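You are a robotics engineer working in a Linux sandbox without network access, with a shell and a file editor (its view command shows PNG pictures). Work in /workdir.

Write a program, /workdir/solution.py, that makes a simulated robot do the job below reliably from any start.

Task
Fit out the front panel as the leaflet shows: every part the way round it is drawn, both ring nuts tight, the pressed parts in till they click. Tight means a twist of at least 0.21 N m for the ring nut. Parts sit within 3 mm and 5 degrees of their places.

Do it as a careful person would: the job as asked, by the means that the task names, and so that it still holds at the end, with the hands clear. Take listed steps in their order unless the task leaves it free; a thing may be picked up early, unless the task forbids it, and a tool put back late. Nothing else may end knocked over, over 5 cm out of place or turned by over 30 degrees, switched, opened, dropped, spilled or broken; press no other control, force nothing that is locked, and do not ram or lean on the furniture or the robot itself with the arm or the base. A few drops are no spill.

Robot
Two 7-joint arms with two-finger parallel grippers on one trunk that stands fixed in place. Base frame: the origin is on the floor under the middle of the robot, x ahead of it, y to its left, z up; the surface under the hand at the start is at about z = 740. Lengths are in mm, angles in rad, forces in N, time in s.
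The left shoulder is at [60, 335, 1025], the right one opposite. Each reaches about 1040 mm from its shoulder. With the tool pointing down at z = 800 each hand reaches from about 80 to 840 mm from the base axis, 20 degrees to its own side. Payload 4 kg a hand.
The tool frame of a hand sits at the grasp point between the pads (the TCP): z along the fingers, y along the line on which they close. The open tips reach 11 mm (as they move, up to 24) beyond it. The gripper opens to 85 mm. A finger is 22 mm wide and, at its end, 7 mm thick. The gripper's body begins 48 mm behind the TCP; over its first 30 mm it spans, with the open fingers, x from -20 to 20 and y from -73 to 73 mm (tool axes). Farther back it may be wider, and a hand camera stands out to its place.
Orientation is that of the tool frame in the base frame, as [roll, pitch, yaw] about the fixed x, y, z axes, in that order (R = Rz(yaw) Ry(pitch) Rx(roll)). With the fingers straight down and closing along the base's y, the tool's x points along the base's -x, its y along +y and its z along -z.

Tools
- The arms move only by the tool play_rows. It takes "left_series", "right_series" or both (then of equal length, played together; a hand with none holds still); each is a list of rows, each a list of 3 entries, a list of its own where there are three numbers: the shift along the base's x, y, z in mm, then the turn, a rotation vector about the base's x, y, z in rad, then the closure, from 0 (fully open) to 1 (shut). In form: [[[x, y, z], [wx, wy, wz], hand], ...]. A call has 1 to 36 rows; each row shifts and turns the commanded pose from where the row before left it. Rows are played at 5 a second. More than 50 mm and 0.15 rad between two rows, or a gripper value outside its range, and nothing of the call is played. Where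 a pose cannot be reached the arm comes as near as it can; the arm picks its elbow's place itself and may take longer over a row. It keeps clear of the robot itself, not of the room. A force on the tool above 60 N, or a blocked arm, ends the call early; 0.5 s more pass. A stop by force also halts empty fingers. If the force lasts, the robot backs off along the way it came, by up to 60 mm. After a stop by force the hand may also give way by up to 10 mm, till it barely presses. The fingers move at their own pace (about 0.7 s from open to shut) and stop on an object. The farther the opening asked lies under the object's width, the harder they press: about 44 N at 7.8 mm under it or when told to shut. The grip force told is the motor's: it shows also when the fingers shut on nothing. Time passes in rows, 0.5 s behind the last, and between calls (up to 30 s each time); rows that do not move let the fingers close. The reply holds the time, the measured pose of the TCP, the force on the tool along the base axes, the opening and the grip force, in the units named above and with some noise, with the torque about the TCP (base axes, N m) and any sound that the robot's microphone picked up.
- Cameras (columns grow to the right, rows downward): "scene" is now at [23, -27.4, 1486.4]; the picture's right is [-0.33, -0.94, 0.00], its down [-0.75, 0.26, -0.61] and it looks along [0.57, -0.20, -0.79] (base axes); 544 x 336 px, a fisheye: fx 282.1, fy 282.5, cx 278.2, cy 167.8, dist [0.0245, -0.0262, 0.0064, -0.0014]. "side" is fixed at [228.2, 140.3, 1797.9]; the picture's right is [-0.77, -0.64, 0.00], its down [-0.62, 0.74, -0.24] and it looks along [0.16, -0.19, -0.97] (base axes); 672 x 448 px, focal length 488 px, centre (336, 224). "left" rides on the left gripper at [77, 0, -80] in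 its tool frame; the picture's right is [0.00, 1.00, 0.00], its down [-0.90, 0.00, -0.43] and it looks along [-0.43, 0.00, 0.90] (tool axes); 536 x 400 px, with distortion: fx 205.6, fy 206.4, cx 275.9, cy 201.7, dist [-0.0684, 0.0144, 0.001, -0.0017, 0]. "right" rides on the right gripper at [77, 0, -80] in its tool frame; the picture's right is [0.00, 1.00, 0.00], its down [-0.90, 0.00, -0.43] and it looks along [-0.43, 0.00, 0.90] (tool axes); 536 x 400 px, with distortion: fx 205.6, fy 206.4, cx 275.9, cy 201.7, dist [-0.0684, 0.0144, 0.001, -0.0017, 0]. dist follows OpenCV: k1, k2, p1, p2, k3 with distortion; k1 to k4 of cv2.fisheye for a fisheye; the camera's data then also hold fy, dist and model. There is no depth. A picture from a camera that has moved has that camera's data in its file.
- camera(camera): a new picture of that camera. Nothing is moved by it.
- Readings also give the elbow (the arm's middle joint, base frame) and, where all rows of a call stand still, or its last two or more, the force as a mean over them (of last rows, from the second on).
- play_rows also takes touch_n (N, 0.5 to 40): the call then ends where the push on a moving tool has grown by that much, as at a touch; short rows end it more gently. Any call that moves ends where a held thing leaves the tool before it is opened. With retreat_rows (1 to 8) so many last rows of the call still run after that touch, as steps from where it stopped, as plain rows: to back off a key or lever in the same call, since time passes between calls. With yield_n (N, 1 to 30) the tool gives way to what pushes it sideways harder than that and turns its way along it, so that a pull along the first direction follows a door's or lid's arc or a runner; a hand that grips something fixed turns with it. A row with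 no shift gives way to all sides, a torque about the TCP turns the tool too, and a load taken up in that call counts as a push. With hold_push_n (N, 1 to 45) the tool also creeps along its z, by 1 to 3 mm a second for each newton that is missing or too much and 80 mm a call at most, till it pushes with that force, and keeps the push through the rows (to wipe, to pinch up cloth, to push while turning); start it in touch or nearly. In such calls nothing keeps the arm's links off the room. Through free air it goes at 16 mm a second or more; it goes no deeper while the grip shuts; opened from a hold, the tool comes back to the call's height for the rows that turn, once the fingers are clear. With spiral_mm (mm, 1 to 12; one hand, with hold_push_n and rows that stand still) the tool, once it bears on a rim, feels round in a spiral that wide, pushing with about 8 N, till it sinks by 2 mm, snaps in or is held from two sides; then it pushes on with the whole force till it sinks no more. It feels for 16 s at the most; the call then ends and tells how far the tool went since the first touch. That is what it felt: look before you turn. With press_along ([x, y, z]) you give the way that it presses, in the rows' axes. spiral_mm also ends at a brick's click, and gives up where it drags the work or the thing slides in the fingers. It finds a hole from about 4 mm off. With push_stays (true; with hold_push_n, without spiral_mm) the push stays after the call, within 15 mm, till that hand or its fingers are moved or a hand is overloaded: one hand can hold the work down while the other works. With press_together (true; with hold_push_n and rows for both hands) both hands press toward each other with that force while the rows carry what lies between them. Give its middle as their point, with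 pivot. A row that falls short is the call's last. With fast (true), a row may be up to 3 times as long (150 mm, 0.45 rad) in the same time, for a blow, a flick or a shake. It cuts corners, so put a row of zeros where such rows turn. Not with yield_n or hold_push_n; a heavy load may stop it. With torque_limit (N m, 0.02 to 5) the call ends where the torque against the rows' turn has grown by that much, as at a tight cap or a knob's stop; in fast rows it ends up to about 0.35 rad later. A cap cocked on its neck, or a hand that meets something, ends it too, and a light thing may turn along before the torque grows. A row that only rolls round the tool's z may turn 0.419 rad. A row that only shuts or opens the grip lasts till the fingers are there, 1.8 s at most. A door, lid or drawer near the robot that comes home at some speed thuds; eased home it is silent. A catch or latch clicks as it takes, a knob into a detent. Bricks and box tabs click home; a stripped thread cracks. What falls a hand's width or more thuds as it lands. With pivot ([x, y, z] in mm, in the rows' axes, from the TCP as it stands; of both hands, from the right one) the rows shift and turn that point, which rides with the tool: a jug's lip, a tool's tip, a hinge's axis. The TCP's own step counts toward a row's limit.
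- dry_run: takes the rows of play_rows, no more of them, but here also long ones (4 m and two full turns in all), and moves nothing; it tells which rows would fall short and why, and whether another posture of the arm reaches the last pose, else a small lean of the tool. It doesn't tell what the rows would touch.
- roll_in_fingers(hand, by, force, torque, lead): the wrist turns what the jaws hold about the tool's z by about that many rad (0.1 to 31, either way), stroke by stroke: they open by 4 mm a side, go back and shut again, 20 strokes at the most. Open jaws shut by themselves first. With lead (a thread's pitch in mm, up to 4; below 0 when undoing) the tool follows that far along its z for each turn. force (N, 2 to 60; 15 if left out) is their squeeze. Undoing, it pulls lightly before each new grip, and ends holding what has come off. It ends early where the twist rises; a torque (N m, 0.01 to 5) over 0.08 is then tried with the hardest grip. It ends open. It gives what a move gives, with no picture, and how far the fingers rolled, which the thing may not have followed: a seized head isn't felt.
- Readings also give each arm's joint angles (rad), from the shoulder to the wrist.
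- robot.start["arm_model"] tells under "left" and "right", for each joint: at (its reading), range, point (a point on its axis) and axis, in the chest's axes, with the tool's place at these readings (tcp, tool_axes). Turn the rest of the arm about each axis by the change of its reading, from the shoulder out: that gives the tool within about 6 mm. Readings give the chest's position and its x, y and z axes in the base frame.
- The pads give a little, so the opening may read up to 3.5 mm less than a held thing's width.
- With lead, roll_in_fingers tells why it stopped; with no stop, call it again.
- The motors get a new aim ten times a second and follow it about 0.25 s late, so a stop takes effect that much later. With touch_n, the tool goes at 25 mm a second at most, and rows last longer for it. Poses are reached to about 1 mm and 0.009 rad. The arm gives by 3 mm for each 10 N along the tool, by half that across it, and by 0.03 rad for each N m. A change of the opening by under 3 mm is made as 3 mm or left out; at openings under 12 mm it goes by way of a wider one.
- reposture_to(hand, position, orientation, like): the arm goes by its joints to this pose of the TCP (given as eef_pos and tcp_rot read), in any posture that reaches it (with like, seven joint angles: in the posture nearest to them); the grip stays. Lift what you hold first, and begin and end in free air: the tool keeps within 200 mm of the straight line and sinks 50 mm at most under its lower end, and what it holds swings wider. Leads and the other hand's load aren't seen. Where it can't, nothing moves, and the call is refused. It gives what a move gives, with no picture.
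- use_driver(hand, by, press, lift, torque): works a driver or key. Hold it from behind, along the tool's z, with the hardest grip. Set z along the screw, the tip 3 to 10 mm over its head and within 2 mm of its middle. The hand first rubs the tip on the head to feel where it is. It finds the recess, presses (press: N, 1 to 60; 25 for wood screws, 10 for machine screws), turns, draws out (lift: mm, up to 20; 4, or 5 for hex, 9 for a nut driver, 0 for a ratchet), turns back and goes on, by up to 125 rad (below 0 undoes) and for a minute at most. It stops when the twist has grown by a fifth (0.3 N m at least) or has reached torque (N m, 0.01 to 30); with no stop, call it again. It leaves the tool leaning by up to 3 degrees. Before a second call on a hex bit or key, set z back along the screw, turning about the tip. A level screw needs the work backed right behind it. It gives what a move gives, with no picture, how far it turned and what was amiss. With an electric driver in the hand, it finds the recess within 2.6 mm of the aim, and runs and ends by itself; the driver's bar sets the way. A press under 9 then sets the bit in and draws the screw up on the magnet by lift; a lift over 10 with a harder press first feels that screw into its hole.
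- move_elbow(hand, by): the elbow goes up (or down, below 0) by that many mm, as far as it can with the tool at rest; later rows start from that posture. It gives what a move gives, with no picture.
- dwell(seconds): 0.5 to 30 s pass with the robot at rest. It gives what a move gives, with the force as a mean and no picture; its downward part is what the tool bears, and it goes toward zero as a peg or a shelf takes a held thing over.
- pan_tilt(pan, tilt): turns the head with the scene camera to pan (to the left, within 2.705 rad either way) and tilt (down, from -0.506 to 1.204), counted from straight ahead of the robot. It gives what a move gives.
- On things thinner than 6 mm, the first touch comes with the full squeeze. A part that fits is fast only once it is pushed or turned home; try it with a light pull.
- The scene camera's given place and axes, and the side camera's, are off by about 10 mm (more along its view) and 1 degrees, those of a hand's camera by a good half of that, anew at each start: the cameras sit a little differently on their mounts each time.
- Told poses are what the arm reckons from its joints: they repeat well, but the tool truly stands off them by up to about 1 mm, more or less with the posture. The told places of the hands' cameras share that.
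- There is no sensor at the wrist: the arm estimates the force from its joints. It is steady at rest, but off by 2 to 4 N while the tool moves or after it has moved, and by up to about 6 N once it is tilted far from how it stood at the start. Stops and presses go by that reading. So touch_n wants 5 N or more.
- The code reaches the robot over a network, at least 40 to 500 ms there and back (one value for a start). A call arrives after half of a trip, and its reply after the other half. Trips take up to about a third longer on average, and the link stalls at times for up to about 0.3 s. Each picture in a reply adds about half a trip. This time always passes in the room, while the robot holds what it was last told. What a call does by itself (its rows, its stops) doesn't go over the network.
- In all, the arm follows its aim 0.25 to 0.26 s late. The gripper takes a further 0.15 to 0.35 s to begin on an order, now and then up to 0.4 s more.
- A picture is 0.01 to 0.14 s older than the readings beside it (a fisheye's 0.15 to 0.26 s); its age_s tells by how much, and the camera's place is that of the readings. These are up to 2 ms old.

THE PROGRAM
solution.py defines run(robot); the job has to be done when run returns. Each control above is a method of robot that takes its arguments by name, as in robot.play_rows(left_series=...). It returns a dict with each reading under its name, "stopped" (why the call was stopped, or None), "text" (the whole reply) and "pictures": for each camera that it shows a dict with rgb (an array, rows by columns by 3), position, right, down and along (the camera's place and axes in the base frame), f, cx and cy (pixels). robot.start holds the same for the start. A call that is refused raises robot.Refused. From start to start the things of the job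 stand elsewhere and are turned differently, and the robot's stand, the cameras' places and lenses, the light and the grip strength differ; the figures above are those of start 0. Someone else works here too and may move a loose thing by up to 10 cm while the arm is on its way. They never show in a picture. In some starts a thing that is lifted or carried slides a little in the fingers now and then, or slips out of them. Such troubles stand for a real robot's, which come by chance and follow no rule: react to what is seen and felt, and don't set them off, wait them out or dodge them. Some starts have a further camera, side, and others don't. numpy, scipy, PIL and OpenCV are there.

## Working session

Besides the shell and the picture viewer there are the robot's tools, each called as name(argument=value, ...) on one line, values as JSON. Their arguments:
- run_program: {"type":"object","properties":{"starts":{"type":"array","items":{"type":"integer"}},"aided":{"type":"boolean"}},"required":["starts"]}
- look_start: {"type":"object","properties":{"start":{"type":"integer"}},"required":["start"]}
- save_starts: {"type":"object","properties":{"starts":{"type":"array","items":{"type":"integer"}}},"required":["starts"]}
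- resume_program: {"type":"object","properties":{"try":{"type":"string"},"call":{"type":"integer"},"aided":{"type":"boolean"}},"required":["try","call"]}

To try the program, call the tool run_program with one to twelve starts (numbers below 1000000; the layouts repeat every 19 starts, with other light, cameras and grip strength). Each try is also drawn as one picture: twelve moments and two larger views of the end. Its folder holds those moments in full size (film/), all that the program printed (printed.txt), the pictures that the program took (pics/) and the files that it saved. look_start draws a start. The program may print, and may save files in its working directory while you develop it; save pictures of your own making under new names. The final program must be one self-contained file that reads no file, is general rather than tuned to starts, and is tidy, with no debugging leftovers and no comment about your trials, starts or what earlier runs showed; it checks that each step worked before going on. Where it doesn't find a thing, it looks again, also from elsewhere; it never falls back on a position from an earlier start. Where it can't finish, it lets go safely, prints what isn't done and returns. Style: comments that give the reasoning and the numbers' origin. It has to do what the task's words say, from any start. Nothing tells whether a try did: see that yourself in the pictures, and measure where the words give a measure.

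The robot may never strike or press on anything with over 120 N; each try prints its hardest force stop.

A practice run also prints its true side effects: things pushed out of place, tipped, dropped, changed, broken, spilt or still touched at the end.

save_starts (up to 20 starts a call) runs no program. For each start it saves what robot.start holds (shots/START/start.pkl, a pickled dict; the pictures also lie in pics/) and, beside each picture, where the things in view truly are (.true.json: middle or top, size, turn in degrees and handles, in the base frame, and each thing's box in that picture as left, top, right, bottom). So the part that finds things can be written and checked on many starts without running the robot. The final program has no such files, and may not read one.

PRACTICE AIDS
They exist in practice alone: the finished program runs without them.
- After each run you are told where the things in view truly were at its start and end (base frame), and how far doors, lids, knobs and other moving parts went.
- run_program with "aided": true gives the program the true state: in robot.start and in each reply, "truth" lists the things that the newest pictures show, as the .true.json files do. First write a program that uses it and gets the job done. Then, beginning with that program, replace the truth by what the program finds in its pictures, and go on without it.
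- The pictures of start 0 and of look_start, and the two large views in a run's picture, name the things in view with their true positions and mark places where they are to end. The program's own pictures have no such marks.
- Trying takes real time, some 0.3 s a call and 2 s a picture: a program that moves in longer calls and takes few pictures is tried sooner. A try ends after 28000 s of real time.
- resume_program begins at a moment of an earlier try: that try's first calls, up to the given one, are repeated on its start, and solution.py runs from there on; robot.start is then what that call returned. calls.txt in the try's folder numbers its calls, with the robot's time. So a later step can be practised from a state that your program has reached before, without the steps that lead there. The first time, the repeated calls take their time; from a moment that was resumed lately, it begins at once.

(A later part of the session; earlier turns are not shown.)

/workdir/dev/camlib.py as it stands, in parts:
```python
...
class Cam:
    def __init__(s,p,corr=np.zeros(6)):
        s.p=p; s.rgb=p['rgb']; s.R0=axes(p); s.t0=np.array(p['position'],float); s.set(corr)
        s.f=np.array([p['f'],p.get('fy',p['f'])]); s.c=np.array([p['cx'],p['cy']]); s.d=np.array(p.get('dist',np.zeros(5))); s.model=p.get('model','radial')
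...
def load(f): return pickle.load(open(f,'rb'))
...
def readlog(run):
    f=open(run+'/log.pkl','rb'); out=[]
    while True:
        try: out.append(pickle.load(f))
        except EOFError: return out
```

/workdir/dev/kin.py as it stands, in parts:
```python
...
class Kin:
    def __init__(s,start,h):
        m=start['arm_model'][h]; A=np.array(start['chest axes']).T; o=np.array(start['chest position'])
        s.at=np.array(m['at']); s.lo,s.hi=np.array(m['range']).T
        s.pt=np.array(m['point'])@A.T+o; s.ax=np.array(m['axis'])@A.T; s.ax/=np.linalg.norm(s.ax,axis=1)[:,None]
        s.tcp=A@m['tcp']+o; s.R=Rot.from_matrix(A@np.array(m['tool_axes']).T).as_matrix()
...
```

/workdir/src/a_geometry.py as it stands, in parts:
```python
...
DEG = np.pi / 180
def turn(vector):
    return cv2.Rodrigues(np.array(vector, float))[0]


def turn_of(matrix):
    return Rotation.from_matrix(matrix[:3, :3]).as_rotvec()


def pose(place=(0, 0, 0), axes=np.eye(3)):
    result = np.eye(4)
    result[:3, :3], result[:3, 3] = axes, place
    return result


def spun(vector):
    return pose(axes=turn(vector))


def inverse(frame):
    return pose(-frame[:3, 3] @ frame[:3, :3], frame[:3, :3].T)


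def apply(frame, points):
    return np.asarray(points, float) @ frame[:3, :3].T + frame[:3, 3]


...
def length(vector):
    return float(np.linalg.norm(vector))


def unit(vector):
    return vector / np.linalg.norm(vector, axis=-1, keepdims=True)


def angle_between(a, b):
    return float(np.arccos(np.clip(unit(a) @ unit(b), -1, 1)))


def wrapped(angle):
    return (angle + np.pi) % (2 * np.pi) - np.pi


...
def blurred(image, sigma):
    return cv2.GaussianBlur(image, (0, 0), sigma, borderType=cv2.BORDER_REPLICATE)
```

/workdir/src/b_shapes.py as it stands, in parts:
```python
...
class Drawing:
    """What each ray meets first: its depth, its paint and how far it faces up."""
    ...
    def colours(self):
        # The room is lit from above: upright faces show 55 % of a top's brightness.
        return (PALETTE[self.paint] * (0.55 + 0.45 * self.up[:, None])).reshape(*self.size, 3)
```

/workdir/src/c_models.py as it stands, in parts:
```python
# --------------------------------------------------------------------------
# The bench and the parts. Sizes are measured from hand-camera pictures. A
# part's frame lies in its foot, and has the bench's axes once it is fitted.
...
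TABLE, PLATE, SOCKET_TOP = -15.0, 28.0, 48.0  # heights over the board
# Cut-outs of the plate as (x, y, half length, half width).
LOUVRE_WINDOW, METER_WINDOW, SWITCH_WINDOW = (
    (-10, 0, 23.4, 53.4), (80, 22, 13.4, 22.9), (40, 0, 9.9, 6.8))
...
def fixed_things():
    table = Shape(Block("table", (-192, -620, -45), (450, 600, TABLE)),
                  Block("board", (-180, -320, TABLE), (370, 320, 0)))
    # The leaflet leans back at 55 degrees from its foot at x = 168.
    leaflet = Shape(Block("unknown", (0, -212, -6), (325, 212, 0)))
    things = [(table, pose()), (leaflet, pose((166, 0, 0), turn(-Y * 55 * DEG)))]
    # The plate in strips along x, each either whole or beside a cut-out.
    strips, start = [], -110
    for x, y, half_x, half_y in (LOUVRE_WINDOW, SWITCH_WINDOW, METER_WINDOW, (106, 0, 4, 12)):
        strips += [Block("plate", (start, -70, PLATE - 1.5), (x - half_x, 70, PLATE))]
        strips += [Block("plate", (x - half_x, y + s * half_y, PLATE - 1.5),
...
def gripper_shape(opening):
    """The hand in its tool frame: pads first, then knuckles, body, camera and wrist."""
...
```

View /workdir/v/a.png

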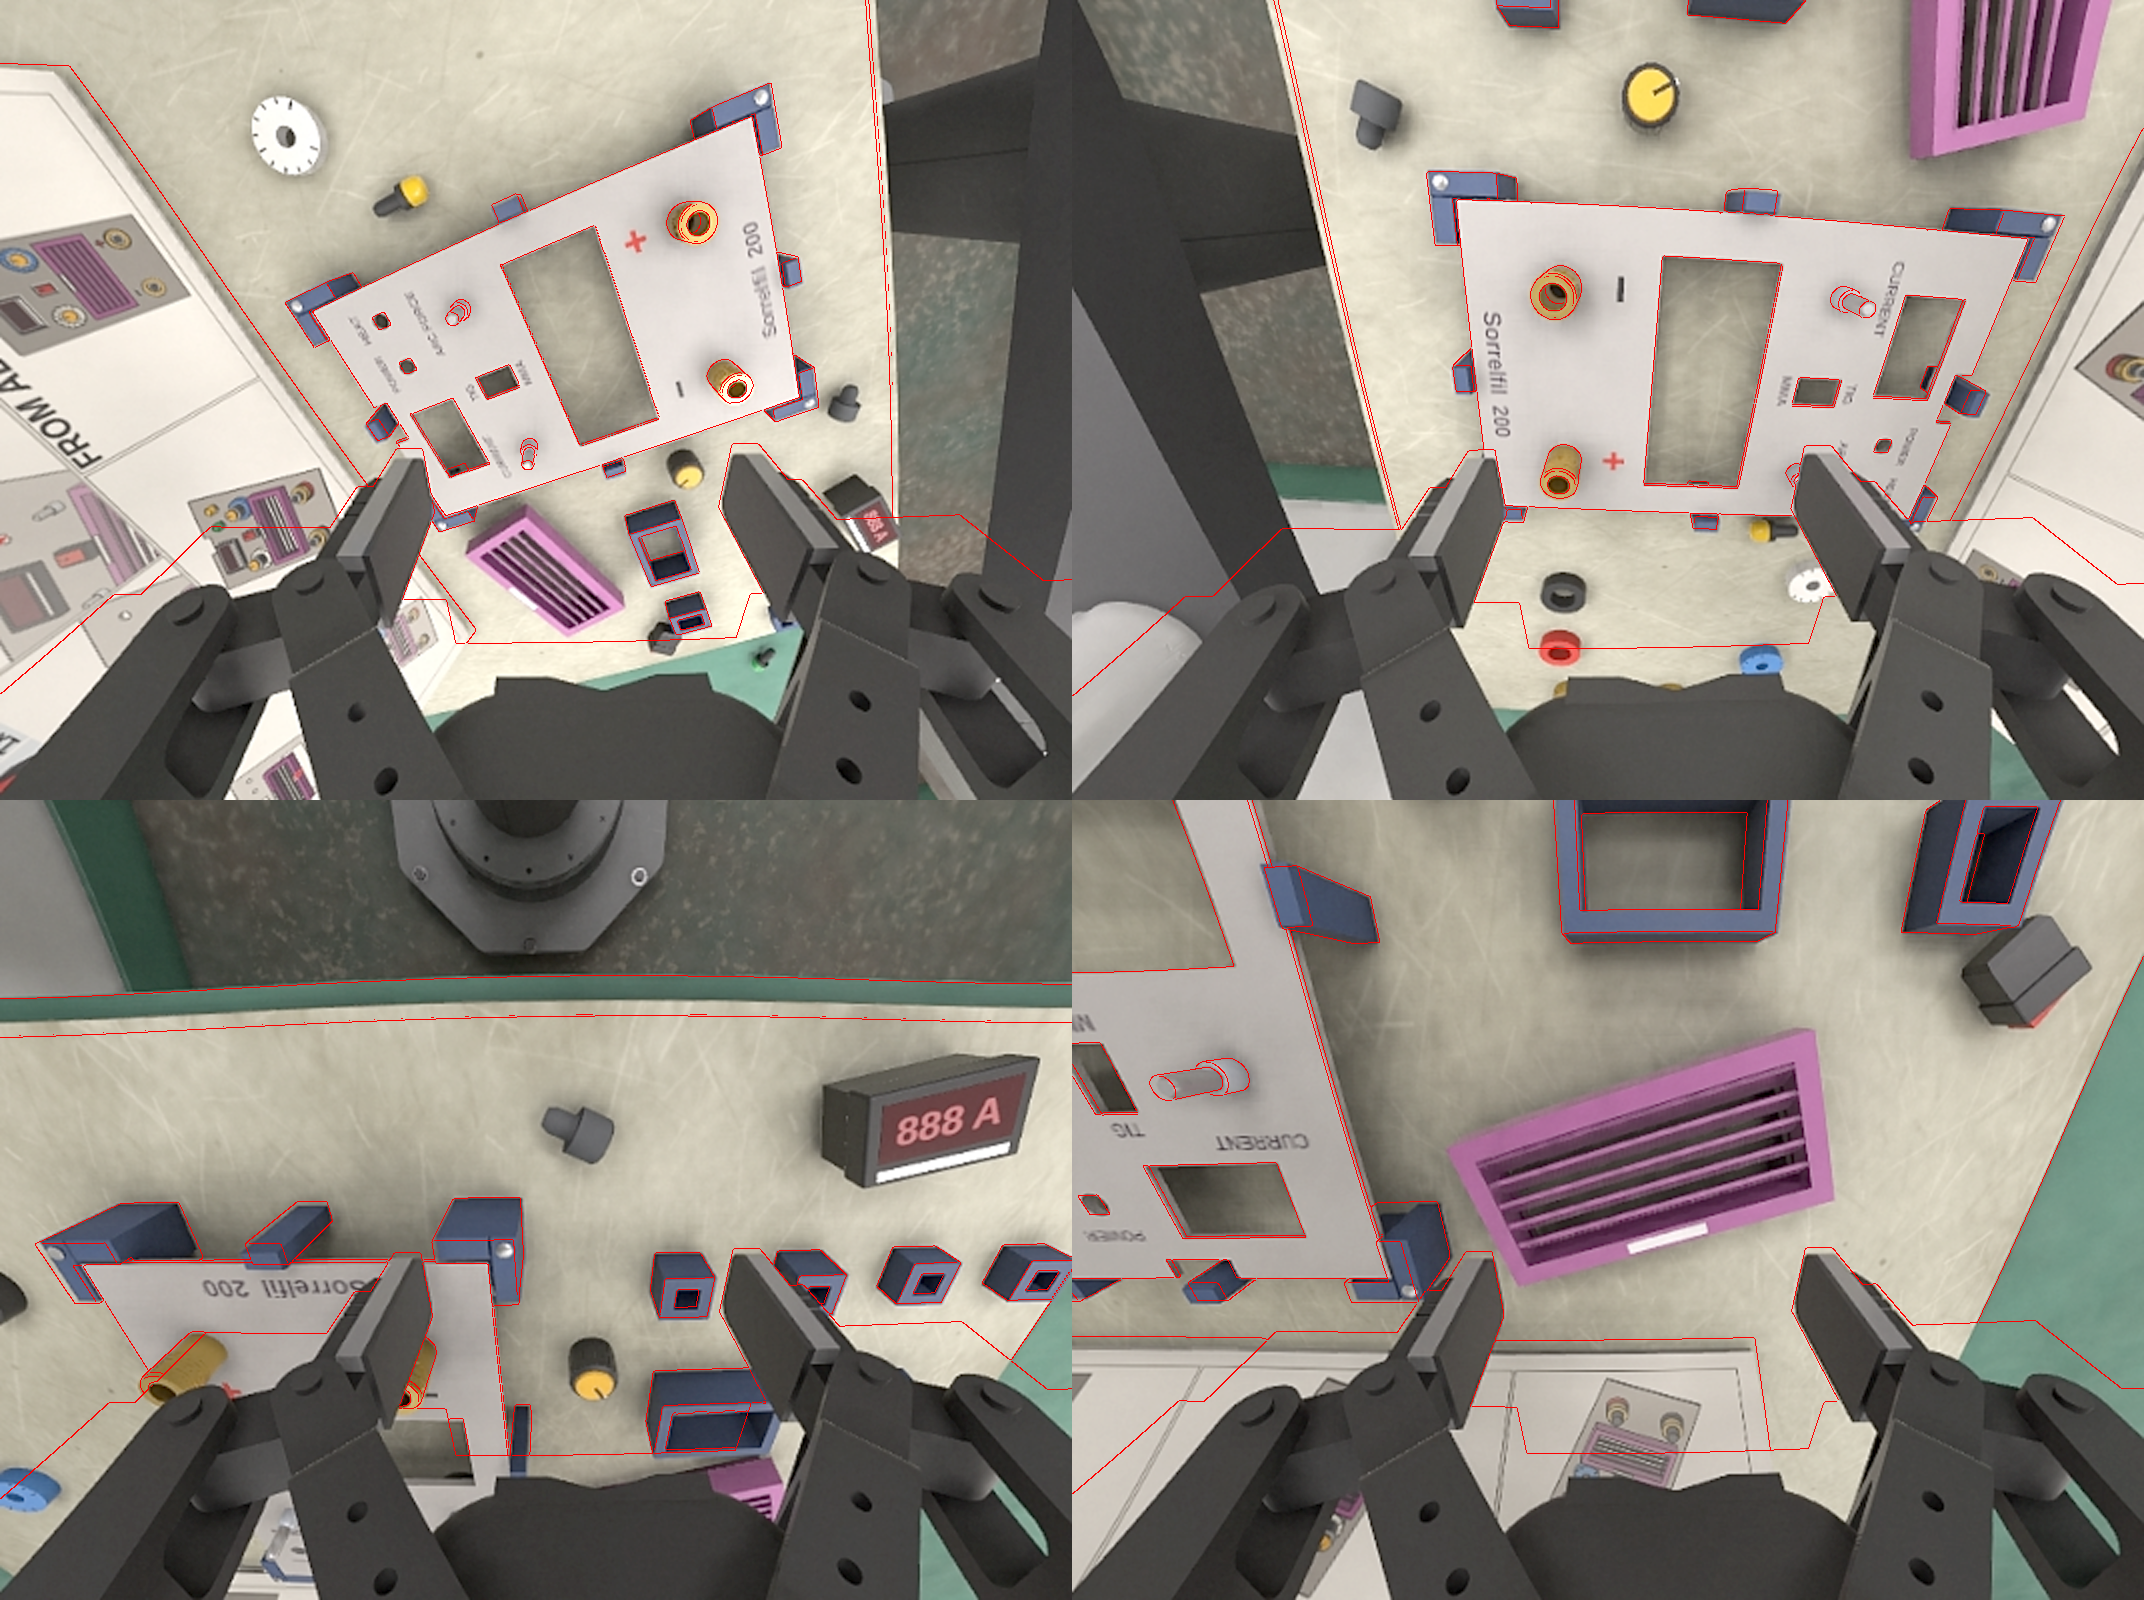

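```bash
cd /workdir; sed -i 's/(-180, -320, TABLE)/(-178, -320, TABLE)/' src/c_models.py
cat > src/d_views.py <<'E'


# --------------------------------------------------------------------------
# Pictures, and placing the cameras by the plate.
# --------------------------------------------------------------------------
FIXED = fixed_things()
GROUND = [PAINT[name] for name in ("board", "table", "plate")]


def camera_pose(picture):
    axes = np.array([picture["right"], picture["down"], picture["along"]]).T
    return pose(picture["position"], Rotation.from_matrix(axes).as_matrix())


def tones(rgb):
    """Log brightness, red over green and yellow over blue. The 20 quiets the grain in black."""
    r, g, b = np.moveaxis(np.log(np.maximum(rgb, 0) + 20), -1, 0)
    return np.stack([(r + g + b) / 3, r - g, (r + g) / 2 - b], -1)


def mismatch(seen, drawn):
    """0 where tones agree, 1 where they don't. Soft shadows darken more than light brightens."""
    light, red, yellow = np.moveaxis(seen - drawn, -1, 0)
    light = np.maximum(light - 0.1, 0) / 0.16 + np.maximum(-light - 0.25, 0) / 0.4
    return 1 - np.exp(-light ** 2 - (red / 0.2) ** 2 - (yellow / 0.24) ** 2)


class View:
    """A picture, its camera's pose in the bench frame, and the hand that shows in it."""

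    def __init__(self, picture, frame, hand=()):
        self.picture, self.frame, self.hand = picture, frame, list(hand)
        self.rgb = picture["rgb"].astype(np.float32)
        self.focal = np.array([picture["f"], picture.get("fy", picture["f"])])
        self.centre = np.array([picture["cx"], picture["cy"]])
        self.dist = np.array(picture.get("dist", np.zeros(5)), float)

    @property
    def eye(self):
        return self.frame[:3, 3]

    def pixels(self, points):
        local = apply(inverse(self.frame), points)
        x, y = np.moveaxis(local[..., :2] / np.maximum(local[..., 2:], 1e-3), -1, 0)
        square = x * x + y * y + 1e-12
        if self.picture.get("model") == "fisheye":
            angle = np.arctan(np.sqrt(square))
            gain = angle * np.polyval([*self.dist[::-1], 1], angle ** 2) / np.sqrt(square)
            flat = x * gain, y * gain
        else:
            k1, k2, p1, p2, k3 = self.dist
            gain = np.polyval([k3, k2, k1, 1], square)
            flat = (x * gain + 2 * p1 * x * y + p2 * (square + 2 * x * x),
                    y * gain + 2 * p2 * x * y + p1 * (square + 2 * y * y))
        return np.clip(np.stack(flat, -1) * self.focal + self.centre, -99, 9999)

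    def within(self, pixels, border=2):
        return ((pixels >= border) & (pixels < np.array(self.rgb.shape[1::-1]) - border)).all(-1)

    def draw(self, points, things):
        return Drawing(self.eye, unit(points - self.eye), things + self.hand)

    def balance(self, things):
        """Takes out exposure, cast and broad shade, so that the bench has its drawn colours."""
        height, width = self.rgb.shape[:2]
        small = cv2.resize(self.rgb, (width // 4, height // 4), interpolation=cv2.INTER_AREA)
        grid = np.mgrid[:height // 4, :width // 4][::-1].reshape(2, -1).T * 4 + 1.5
        matrix = np.vstack([np.c_[np.diag(self.focal), self.centre], Z])
        flat = cv2.undistortPoints(grid[:, None], matrix, self.dist)[:, 0]
        rays = unit(np.c_[flat, np.ones(len(flat))]) @ self.frame[:3, :3].T
        drawing = Drawing(self.eye, rays.reshape(small.shape), things + self.hand)
        ground = (np.isin(drawing.paint, GROUND) & (drawing.up > 0.9)).reshape(small.shape[:2])
        if ground.sum() < 50:
            return
        ratio = np.log(small + 1) - np.log(drawing.colours() + 1)
        gain = overall = np.median(ratio[ground], axis=0)
        for _ in range(2):
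            weight = ground * (1 - mismatch(tones(small / np.exp(gain)), tones(drawing.colours())))
            weight = np.repeat(weight[..., None], 3, 2)
            gain = (blurred(ratio * weight, 6) + 0.01 * overall) / (blurred(weight, 6) + 0.01)
        self.rgb = self.rgb / cv2.resize(np.exp(gain).astype(np.float32), (width, height))


class Patch:
    """A piece of a view on a square grid round a point: level, or facing the camera."""

    def __init__(self, view, centre, half, step, things, level=True):
        self.view, self.step = view, step
        self.axes = np.array([X, Y])
        if not level:
            along = unit(centre - view.eye)
            across = unit(np.cross(view.frame[:3, 1], along))
            self.axes = np.array([across, np.cross(along, across)])
        count = np.broadcast_to(np.ceil(np.divide(half, step)).astype(int), 2)
        grid = np.mgrid[-count[0]:count[0] + 1, -count[1]:count[1] + 1]
        self.points = centre + np.moveaxis(grid, 0, -1) * step @ self.axes
        pixels = view.pixels(self.points).astype(np.float32)
        self.seen = cv2.remap(view.rgb, pixels, None, cv2.INTER_CUBIC)
        self.inside = view.within(pixels)
        self.behind = view.draw(self.points, things)
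        self.known = self.inside & (self.behind.paint.reshape(self.inside.shape) > 0)


def match_bench(view, reach, yaws=(0,)):
    """Slides the drawn bench over a view. Gives the agreement, and where the
    plate's middle seems to be and how it is turned."""
    half, step = np.array([130, 90]) + reach * np.array([0.5, 1.5]), reach / 40

    def features(rgb, known):
        values = tones(rgb) * np.float32([0.25, 1, 1])
        return blurred((values - np.median(values[known], axis=0)) * known[..., None], 1.5)

    wide = Patch(view, Z * PLATE, half + reach, step, [])
    known = wide.inside & (wide.behind.depth.reshape(wide.inside.shape) == FAR)
    if not known.any():
        return 0, Z * PLATE, 0
    seen, found = features(wide.seen, known), []
    for yaw in yaws:
        things = [(shape, spun(Z * yaw) @ frame) for shape, frame in FIXED]
        points = Patch(view, Z * PLATE, half, step, []).points
        drawing = Drawing(view.eye, unit(points - view.eye), things)
        drawn = features(drawing.colours(), drawing.paint.reshape(drawing.size) > 0)
        scores = cv2.matchTemplate(seen, drawn, cv2.TM_CCOEFF_NORMED)
        best = np.add(np.unravel_index(scores.argmax(), scores.shape), np.array(drawing.size) // 2)
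        found.append((scores.max(), wide.points[tuple(best)], yaw))
    return max(found, key=lambda entry: entry[0])


def plate_edges():
    """Points 3 mm apart on the plate's edges, and the way off the plate at each."""
    points, normals = [], []
    for sign, (x, y, *half) in ((1, (0, 0, 110, 70)), (-1, LOUVRE_WINDOW),
                                (-1, METER_WINDOW), (-1, SWITCH_WINDOW)):
        for (a, across), (b, along) in itertools.permutations(zip(half, (X, Y))):
            for side, offset in itertools.product((1, -1), np.arange(3 - b, b - 2, 3)):
                points.append((x, y, PLATE) + across * side * a + along * offset)
                normals.append(across * side * sign)
    return np.array(points), np.array(normals)


def find_edges(view, things, reach):
    """The plate's edge points that a view shows: each with the pixel at which
    the edge is seen, at most `reach` pixels off, and its normal there."""
    points, normals = plate_edges()
    clear = view.within(view.pixels(points), reach + 4)
    for offset, paint in ((-4, "plate"), (-1, "plate"), (2.5, "board"), (5, "board")):
        clear &= view.draw(points + normals * offset, things).paint == PAINT[paint]
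    points, normals = points[clear], normals[clear]
    pixels = view.pixels(points)
    along = unit(view.pixels(points + np.cross(normals, Z)) - pixels)
    across = along[:, ::-1] * (1, -1)
    across *= np.sign((across * (view.pixels(points + normals) - pixels)).sum(1))[:, None]
    # The plate is bluer than the board, lit or shaded.
    grey = view.rgb @ np.float32([-0.3, 0, 1])
    steps = np.arange(-reach - 2, reach + 2.1, 0.25)
    lines = pixels[:, None] + across[:, None] * steps[:, None]
    profile = sum(map_coordinates(grey, (lines + along[:, None] * side).T[::-1], order=1).T
                  for side in (-1.5, -0.5, 0.5, 1.5))
    fall = -gaussian_filter1d(profile, 3, axis=1, order=1)
    rows, peak = np.arange(len(points)), fall[:, 8:-8].argmax(1) + 8
    before, at, after = (fall[rows, peak + shift] for shift in (-1, 0, 1))
    offset = steps[peak] + 0.125 * (before - after) / (before - 2 * at + after - 1e-9)
    good = (at > 0.015 * profile[rows, peak - 8]) & (abs(offset) < reach)
    return points[good], (pixels + across * offset[:, None])[good], across[good]


def fit_to_plate(views, things, place, start, spread, reaches):
    """Finds the values, near zero by `spread`, for which place(values) puts the
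    cameras so that the plate's edges are where the views show them. Also gives
    the number of edge points that then agree to a pixel."""
    values = start
    for reach in reaches:
        place(values)
        edges = [find_edges(view, things, reach) for view in views]

        def errors(trial):
            place(trial)
            off = np.concatenate([((view.pixels(points) - pixels) * across).sum(1)
                                  for view, (points, pixels, across) in zip(views, edges)])
            return np.r_[off / (1 + (off * 4 / reach) ** 2) ** 0.25, trial / spread]

        result = least_squares(errors, values, x_scale=spread, max_nfev=15)
        values = result.x
    place(values)
    return values, int((abs(result.fun[:-len(values)]) < 0.7).sum())
E
cat > src/f_arm.py <<'E'


# --------------------------------------------------------------------------
# An arm. Its lengths and joint senses are those of robot.start["arm_model"].
# --------------------------------------------------------------------------
UPPER_ARM, FOREARM, HAND = 420.8, 314.3, 309.5
SHOULDER = np.array([60.0, 335.0, 0.0])
FLIP = np.diag([-1.0, -1.0, 1.0])
OPEN = 85.0
# Room left at each joint's ends for the straight moves that follow a posture.
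JOINT_ROOM = np.array([0.25, 0.15, 0.25, 0.04, 0.25, 0.1, 0.25])


class Trouble(Exception):
    """A step went otherwise than planned: the job looks again and carries on from there."""


class Lost(Trouble):
    """The part is not in the fingers."""


def pointing_down(yaw):
    """Tool axes with the fingers down and the camera on the side given by yaw."""
    return turn(Z * yaw) @ np.diag([1.0, -1.0, -1.0])


def three_joints(matrices):
    """Both sets of z-y-z angles of each matrix."""
    angles = np.stack([np.arctan2(matrices[:, 1, 2], matrices[:, 0, 2]),
                       np.arccos(np.clip(matrices[:, 2, 2], -1, 1)),
                       np.arctan2(matrices[:, 2, 1], -matrices[:, 2, 0])], 1)
    return angles, wrapped(angles * (1, -1, 1) + (np.pi, 0, np.pi))


class Arm:
    def __init__(self, robot, side):
        self.robot, self.side = robot, side
        self.sign = 1 if side == "left" else -1
        self.senses = np.array([-self.sign, 1, self.sign, 1, self.sign, 1, self.sign])
        self.ranges = np.array(robot.start["arm_model"][side]["range"]).T
        self.shoulder = robot.start["chest position"] + SHOULDER * (1, self.sign, 1)
        # Each arm reckons its place a little differently, so each has its own
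        # idea of the bench; `mount` is how its camera truly sits.
        self.bench, self.mount = pose(), pose()
        self.clicks = 0
        self.read(robot.start)
        self.closure = 1 - min(self.opening / OPEN, 1)

    def read(self, reply):
        axes = Rotation.from_euler("xyz", reply[f"{self.side}_tcp_rot"]).as_matrix()
        self.told = pose(reply[f"{self.side}_eef_pos"], axes)
        self.joints = np.array(reply[f"{self.side}_joint angles"])
        self.opening = reply[f"{self.side}_grip_width"]
        self.force = np.array(reply[f"{self.side}_ft_force"])
        self.clicks += any(word in str(reply.get("heard")) for word in ("snap", "click"))
        return reply

    @property
    def tool(self):
        return inverse(self.bench) @ self.told

    def look(self):
        picture = self.robot.camera(camera=self.side)["pictures"][self.side]
        return View(picture, inverse(self.bench) @ camera_pose(picture) @ self.mount,
                    [(gripper_shape(self.opening), self.tool)])

    def tools(self, joints):
        """The tool's pose for each row of joint angles."""
        angles = joints * self.senses
        upper = Rotation.from_euler("ZYZ", angles[:, :3])
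        fore = upper * Rotation.from_rotvec(angles[:, 3:4] * Y)
        hand = fore * Rotation.from_euler("ZYZ", angles[:, 4:])
        places = upper.apply(Z * UPPER_ARM) + fore.apply(Z * FOREARM) + hand.apply(Z * HAND)
        return [inverse(self.bench) @ pose(self.shoulder + place, axes @ FLIP)
                for place, axes in zip(places, hand.as_matrix())]

    def postures(self, tool, lift=0):
        """Joint angles that hold the tool there and let it rise by `lift`, and how
        awkward each is. The elbow is tried all along its upper arc."""
        tool = self.bench @ tool
        wrist = tool[:3, 3] - HAND * tool[:3, 2]
        reach = wrist - self.shoulder
        nearest, farthest = (np.hypot(length(reach[:2]), height) for height in
                             (np.clip(0, reach[2], reach[2] + lift), abs(reach[2] + lift / 2) + lift / 2))
        if nearest < 255 or farthest > 725:
            return np.zeros((0, 7)), np.zeros(0)
        swing, line, span = np.arange(-80, 81, 10) * DEG, unit(reach), length(reach)
        top = unit(Z - line * line[2])
        around = np.outer(np.cos(swing), top) + np.outer(np.sin(swing), np.cross(top, line))
        bend = np.arccos((UPPER_ARM ** 2 + span ** 2 - FOREARM ** 2) / (2 * UPPER_ARM * span))
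        upper = line * np.cos(bend) + around * np.sin(bend)
        elbow = self.shoulder + upper * UPPER_ARM
        fore = unit(wrist - elbow)
        hinge = unit(np.cross(upper, fore))
        first, second = (np.stack([np.cross(hinge, link), hinge, link], 2) for link in (upper, fore))
        fold = np.full((len(swing), 1), angle_between(upper[0], fore[0]))
        joints = np.vstack([np.hstack([a, fold, b]) for a in three_joints(first) for b in
                            three_joints(second.transpose(0, 2, 1) @ tool[:3, :3] @ FLIP)])
        joints *= self.senses
        room = np.minimum(joints - self.ranges[0], self.ranges[1] - joints) - JOINT_ROOM
        # Elbow and forearm stay off the trunk and head, off the wall right of
        # the bench, and above the hand.
        trunk = np.min([np.linalg.norm((elbow + (wrist - elbow) * part)[:, :2], axis=1)
                        for part in (0, 0.5, 1)], 0)
        wall = apply(inverse(self.bench), elbow)[:, 1] - WALL
        free = np.tile((trunk > 230) & (wall > 110) & (elbow[:, 2] > tool[2, 3] + 180), 4)
        cost = (np.tile(0.6 * (swing - 0.2 * self.sign) ** 2, 4) + 0.3 * (joints[:, 1] < 0)
                + 4 * (np.maximum(0.3 - room, 0) ** 2).sum(1) + max(farthest - 680, 0) / 50)
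        good = free & (room > 0).all(1) & (abs(joints[:, 0]) < 2.2)
        return joints[good], cost[good]

    def strain(self, tool, lift=70):
        return self.postures(tool, lift)[1].min(initial=np.inf)

    def play(self, rows, **options):
        """Plays rows of (shift, turn) in bench axes. Tells whether a touch ended them."""
        axes = self.bench[:3, :3]
        series = [[(axes @ shift).tolist(), (axes @ twist).tolist(), float(self.closure)]
                  for shift, twist in rows]
        reply = self.read(self.robot.play_rows(**{f"{self.side}_series": series}, **options))
        stopped = reply["stopped"] or ""
        if "left the tool" in stopped:
            raise Lost("the part left the fingers")
        if "passed its limit" in stopped or "blocked" in stopped:
            raise Trouble(stopped)
        return bool(stopped)

    def pause(self, rows=1, **options):
        return self.play([(0 * Z, 0 * Z)] * rows, **options)

    def slide(self, shift, twist=0 * Z, step=20, **options):
        """A straight move in rows of `step` mm and at most 0.1 rad."""
        count = int(np.clip(np.ceil(max(length(shift) / step, length(twist) / 0.1)), 1, 36))
        return self.play([(shift / count, twist / count)] * count, **options)

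    def line(self, target, share=1.0, **options):
        return self.slide(share * (target - self.tool)[:3, 3],
                          share * turn_of(target @ inverse(self.tool)), **options)

    def off(self, target):
        """How far the tool is from a pose, in mm; a turn counts as at 40 mm from the TCP."""
        return max(length((target - self.tool)[:3, 3]),
                   40 * length(turn_of(target @ inverse(self.tool))))

    def settle(self, target):
        """Friction leaves the arm up to a millimetre short: this works that off."""
        for share in (1, 0.8, 0.7, 0.6):
            if self.off(target) < 0.45:
                return
            self.line(target, share)
        if self.off(target) > 2:
            raise Trouble("the arm does not reach its pose")

    def feel(self, shift, step=1.5):
        """Moves till a touch. At 1.5 mm a row, the late stop adds some 6 N to these 7."""
        return self.slide(shift, step=step, touch_n=7)

    def grip(self, opening):
        self.closure = 1 - np.clip(opening / OPEN, 0, 1)
        self.pause()

    def swing(self, target, joints):
        """Goes by the joints to a pose, in the posture given."""
        goal = self.bench @ target
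        try:
            reply = self.read(self.robot.reposture_to(
                hand=self.side, position=goal[:3, 3].tolist(), like=joints.tolist(),
                orientation=Rotation.from_matrix(goal[:3, :3]).as_euler("xyz").tolist()))
        except self.robot.Refused as refusal:
            raise Trouble(f"a move was refused: {refusal}")
        if "left the tool" in (reply["stopped"] or ""):
            raise Lost("the part left the fingers")
        if reply["stopped"] or self.off(target) > 10:
            raise Trouble(f"a move fell short: {reply['stopped']}")
E
python - <<'E'
s=open('/workdir/src/c_models.py').read()
s=s.replace('''# Cut-outs of the plate''','''WALL = -620.0  # y of the wall that the table stands against
# Cut-outs of the plate''').replace('(-192, -620, -45)','(-192, WALL, -45)')
open('/workdir/src/c_models.py','w').write(s)
E
cat > dev/load.py <<'E'
import sys,time,os; sys.path.insert(0,'/workdir/dev')
import glob,pickle,json
for _f in sorted(glob.glob('/workdir/src/*.py')): exec(compile(open(_f).read(),_f,'exec'))
from camlib import load,save,readlog
np.set_printoptions(suppress=True,precision=2,linewidth=170)
def truth_of(s):
    th={}
    for f in glob.glob(f'/workdir/shots/{s%19}/pics/*.true.json'):
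        for t in json.load(open(f))['things']: th[(t['name'],tuple(np.round(t['centre'])))]=t
    return list(th.values())
def plate_of(s):
    if s%19==18: return np.array([398,-60,755.])
    return np.r_[[t['centre'] for t in truth_of(s) if t['name']=='panel plate'][0][:2],755.]
E
cat > dev/t7.py <<'E'
exec(open('dev/load.py').read())
class R: pass
for s in range(19):
    st=load(f'shots/{s}/start.pkl'); p=st['pictures']['scene']; B=pose((480,0,755)); t=time.time()
    v=View(p,inverse(B)@camera_pose(p)); sc,pt,yaw=match_bench(v,200,np.arange(-2,3)*5*DEG)
    r=R(); r.start=st; A=Arm(r,'left'); A2=Arm(r,'right')
    q,c=A.postures(A.tool); i=np.abs(q-A.joints).sum(1).argmin()
    print(s,round(sc,2),pt[:2]+(480,0)-plate_of(s)[:2],yaw/DEG,'%.1fs'%(time.time()-t),A.tools(A.joints[None])[0][:3,3]-A.tool[:3,3],A2.tools(A2.joints[None])[0][:3,3]-A2.tool[:3,3],q[i]-A.joints,max(A.off(T) for T in A.tools(q)))
E
OMP_NUM_THREADS=1 python dev/t7.py
```

```text
0 0.78 [12. 15.] 0.0 0.1s [ 8.57  3.28 -4.8 ] [15.31 -7.46 -6.33] [-0.04  0.01 -0.11  0.01  0.05  0.02 -0.06] 4.687428401686771e-13
1 0.81 [17. -5.] 0.0 0.1s [ 9.6   3.17 -3.27] [10.82 -3.65 -5.2 ] [-0.   -0.02 -0.01  0.01 -0.01  0.   -0.01] 2.7408903977723625e-13
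2 0.82 [ 2. 10.] 0.0 0.1s [14.23  7.13 -6.09] [ 4.2  -3.97 -0.93] [-0.04 -0.   -0.08  0.03  0.    0.02 -0.05] 5.62721137192265e-13
3 0.79 [17. 10.] 0.0 0.1s [12.55  7.25 -4.76] [ 5.98 -3.69 -1.86] [-0.04 -0.01 -0.07  0.02 -0.    0.01 -0.03] 2.898457019905882e-13
4 0.77 [7. 0.] 0.0 0.1s [ 5.32  6.26 -1.63] [ 9.03 -4.4  -2.98] [-0.24  0.05 -0.4   0.01  0.14  0.03 -0.15] 3.4693117685644956e-13
5 0.84 [22.  0.] 0.0 0.1s [12.7   6.12 -5.2 ] [ 6.74 -3.26 -2.26] [-0.01 -0.05  0.01  0.02 -0.05 -0.01  0.01] 3.8131724593878115e-13
6 0.77 [22. 10.] 0.0 0.1s [ 5.2   4.12 -1.32] [15.71 -6.81 -7.23] [-0.03  0.   -0.06  0.    0.02  0.01 -0.03] 4.591667681496435e-13
7 0.79 [2. 0.] 0.0 0.1s [ 5.99  3.05 -1.64] [15.65 -6.09 -6.75] [ 0.   -0.01 -0.01  0.    0.    0.   -0.02] 3.487454930509565e-13
8 0.77 [12. 10.] 0.0 0.1s [ 8.32  3.23 -5.18] [15.93 -4.56 -7.27] [-0.04  0.01 -0.1   0.01  0.04  0.02 -0.05] 5.209785393794664e-13
9 0.77 [-8.  0.] 0.0 0.1s [ 5.71  4.5  -0.49] [ 8.3  -2.86 -2.52] [-0.14  0.01 -0.2   0.01  0.04  0.01 -0.06] 3.228085657724633e-13
10 0.76 [12. -5.] 0.0 0.1s [15.12  6.87 -6.13] [ 8.77 -4.15 -2.44] [-0.04 -0.02 -0.06  0.03 -0.01  0.01 -0.02] 4.687428401686771e-13
11 0.73 [-13.   0.] 0.0 0.1s [ 8.24  1.67 -5.24] [12.61 -4.53 -6.21] [-0.04  0.   -0.08  0.01  0.03  0.02 -0.04] 3.3266757983254893e-13
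12 0.8 [-8.  5.] 0.0 0.1s [-7.32  5.6   4.18] [ 4.25 -4.79 -1.69] [-0.05 -0.   -0.11 -0.02  0.05 -0.01 -0.06] 3.06111178766429e-13
13 0.81 [-3. 10.] 0.0 0.1s [12.53  2.98 -7.27] [10.32 -4.83 -4.97] [-0.   -0.05  0.03  0.02 -0.05 -0.02  0.02] 3.457650183405701e-13
14 0.73 [7. 5.] 0.0 0.1s [ 1.78  5.15 -0.28] [15.15 -5.93 -7.17] [ 0.1   0.    0.12 -0.01 -0.03  0.    0.02] 4.602649920770331e-13
15 0.82 [-13. -10.] 0.0 0.1s [ 5.37  4.15 -1.42] [12.68 -3.62 -5.83] [-0.01 -0.01 -0.03  0.01  0.01  0.   -0.02] 4.98798976161204e-13
16 0.82 [12. -5.] 0.0 0.1s [12.85  6.34 -5.28] [ 6.55 -3.95 -2.24] [ 0.   -0.06  0.03  0.03 -0.06 -0.02  0.03] 4.2915840113384717e-13
17 0.74 [-28. -15.] 0.0 0.1s [10.73  3.51 -3.35] [14.6  -3.68 -7.7 ] [-0.02 -0.02 -0.04  0.02 -0.01  0.   -0.02] 2.6812987050722663e-13
18 0.81 [12. 15.] 0.0 0.1s [ 3.7   5.04 -2.56] [-9.87 -2.96  4.1 ] [ 0.04 -0.01  0.06 -0.01 -0.04  0.    0.01] 3.410605131648481e-13
```

```bash
cd /workdir; cat > dev/t8.py <<'E'
exec(open('dev/load.py').read())
for s in (0,1,5):
  st=load(f'shots/{s}/start.pkl')
  for h in('left','right'):
    m=st['arm_model'][h]; P=np.array(m['point']); A=np.array(m['axis']); print(s,h,np.array(m['at']),np.array(st[h+'_joint angles'])-m['at']); 
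    if s==0: print(P,A,m['tcp'],m['range'])
D={'left':[], 'right':[]}
for r in ('004','005','009','010'):
    for n,k,rep in readlog(f'runs/{r}_start0'):
        for h in D:
            if h+'_eef_pos' in rep: D[h].append(np.r_[rep[h+'_joint angles'],rep[h+'_eef_pos'],rep[h+'_elbow']])
for s in range(19):
    rep=load(f'shots/{s}/start.pkl')
    for h in D: D[h].append(np.r_[rep[h+'_joint angles'],rep[h+'_eef_pos'],rep[h+'_elbow']])
for h,sg in(('left',1),('right',-1)):
    d=np.unique(np.round(np.array(D[h]),2),axis=0); sen=np.array([-sg,1,sg,1,sg,1,sg])
    def f(p):
        a=d[:,:7]*sen; u=Rotation.from_euler('ZYZ',a[:,:3]); fo=u*Rotation.from_rotvec(a[:,3:4]*Y); ha=fo*Rotation.from_euler('ZYZ',a[:,4:])
        return (p[:3]+u.apply(Z*p[3])+fo.apply(Z*p[4])+ha.apply(Z*p[5])-d[:,7:10]).ravel()
    p0=np.array([60,335*sg,1025,420.8,314.3,309.5]); print(h,len(d),np.abs(f(p0)).max(),f(p0).std()); r=least_squares(f,p0); print(r.x,np.abs(r.fun).max(),r.fun.std())
E
OMP_NUM_THREADS=1 python dev/t8.py
```

```text
0 left [-0.08  0.56 -0.78  1.29  0.39  1.44  2.47] [-0.  0.  0. -0. -0. -0.  0.]
[[  60.   330.  -128.4]
 [  59.6  335.4    0. ]
 [ 170.7  351.   178. ]
 [ 279.   355.5  358.5]
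 [ 437.8  222.7  333.5]
 [ 520.1  157.6  319.6]
 [ 520.2  157.1  152.1]] [[ 0.    0.   -1.  ]
 [-0.08  1.    0.  ]
 [ 0.53  0.04  0.85]
 [ 0.53  0.76 -0.37]
 [ 0.78 -0.61 -0.13]
 [ 0.62  0.79 -0.  ]
 [ 0.   -0.   -1.  ]] [520.3, 156.7, 10.1] [[-3.05433, 3.05433], [-2.19911, 2.19911], [-3.05433, 3.05433], [0.03491, 2.53073], [-3.05433, 3.05433], [-2.04204, 2.04204], [-3.05433, 3.05433]]
0 right [-0.9   0.52 -1.51  1.48  0.52  1.62  2.57] [0. 0. 0. 0. 0. 0. 0.]
[[  60.  -330.  -128.4]
 [  55.8 -333.3    0. ]
 [ 115.6 -418.8  182.8]
 [ 177.3 -495.8  368.7]
 [ 349.5 -379.   382.1]
 [ 438.5 -321.8  387.2]
 [ 438.4 -321.5  219.8]] [[ 0.    0.    1.  ]
 [ 0.78  0.62  0.  ]
 [-0.31  0.39 -0.87]
 [-0.49  0.72  0.49]
 [-0.84 -0.54 -0.05]
 [-0.54  0.84  0.  ]
 [ 0.   -0.    1.  ]] [438.3, -321.4, 77.7] [[-3.05433, 3.05433], [-2.19911, 2.19911], [-3.05433, 3.05433], [0.03491, 2.53073], [-3.05433, 3.05433], [-2.04204, 2.04204], [-3.05433, 3.05433]]
1 left [-0.15  0.37 -0.86  1.46  0.28  1.44  2.42] [ 0. -0.  0. -0.  0.  0.  0.]
1 right [-0.34  0.51 -0.98  1.4   0.42  1.45  2.52] [ 0.  0. -0. -0. -0. -0.  0.]
5 left [-0.71  0.47 -1.22  1.55  0.45  1.43  2.6 ] [ 0. -0. -0.  0. -0.  0.  0.]
5 right [ 0.1   0.38 -0.6   1.43  0.21  1.4   2.44] [ 0. -0.  0. -0. -0. -0. -0.]Traceback (most recent call last):
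  File "/workdir/dev/t8.py", line 9, in <module>
    for n,k,rep in readlog(f'runs/{r}_start0'):
                   ~~~~~~~^^^^^^^^^^^^^^^^^^^^
  File "/workdir/dev/camlib.py", line 35, in readlog
    f=open(run+'/log.pkl','rb'); out=[]
FileNotFoundError: [Errno 2] No such file or directory: 'runs/004_start0/log.pkl'
```

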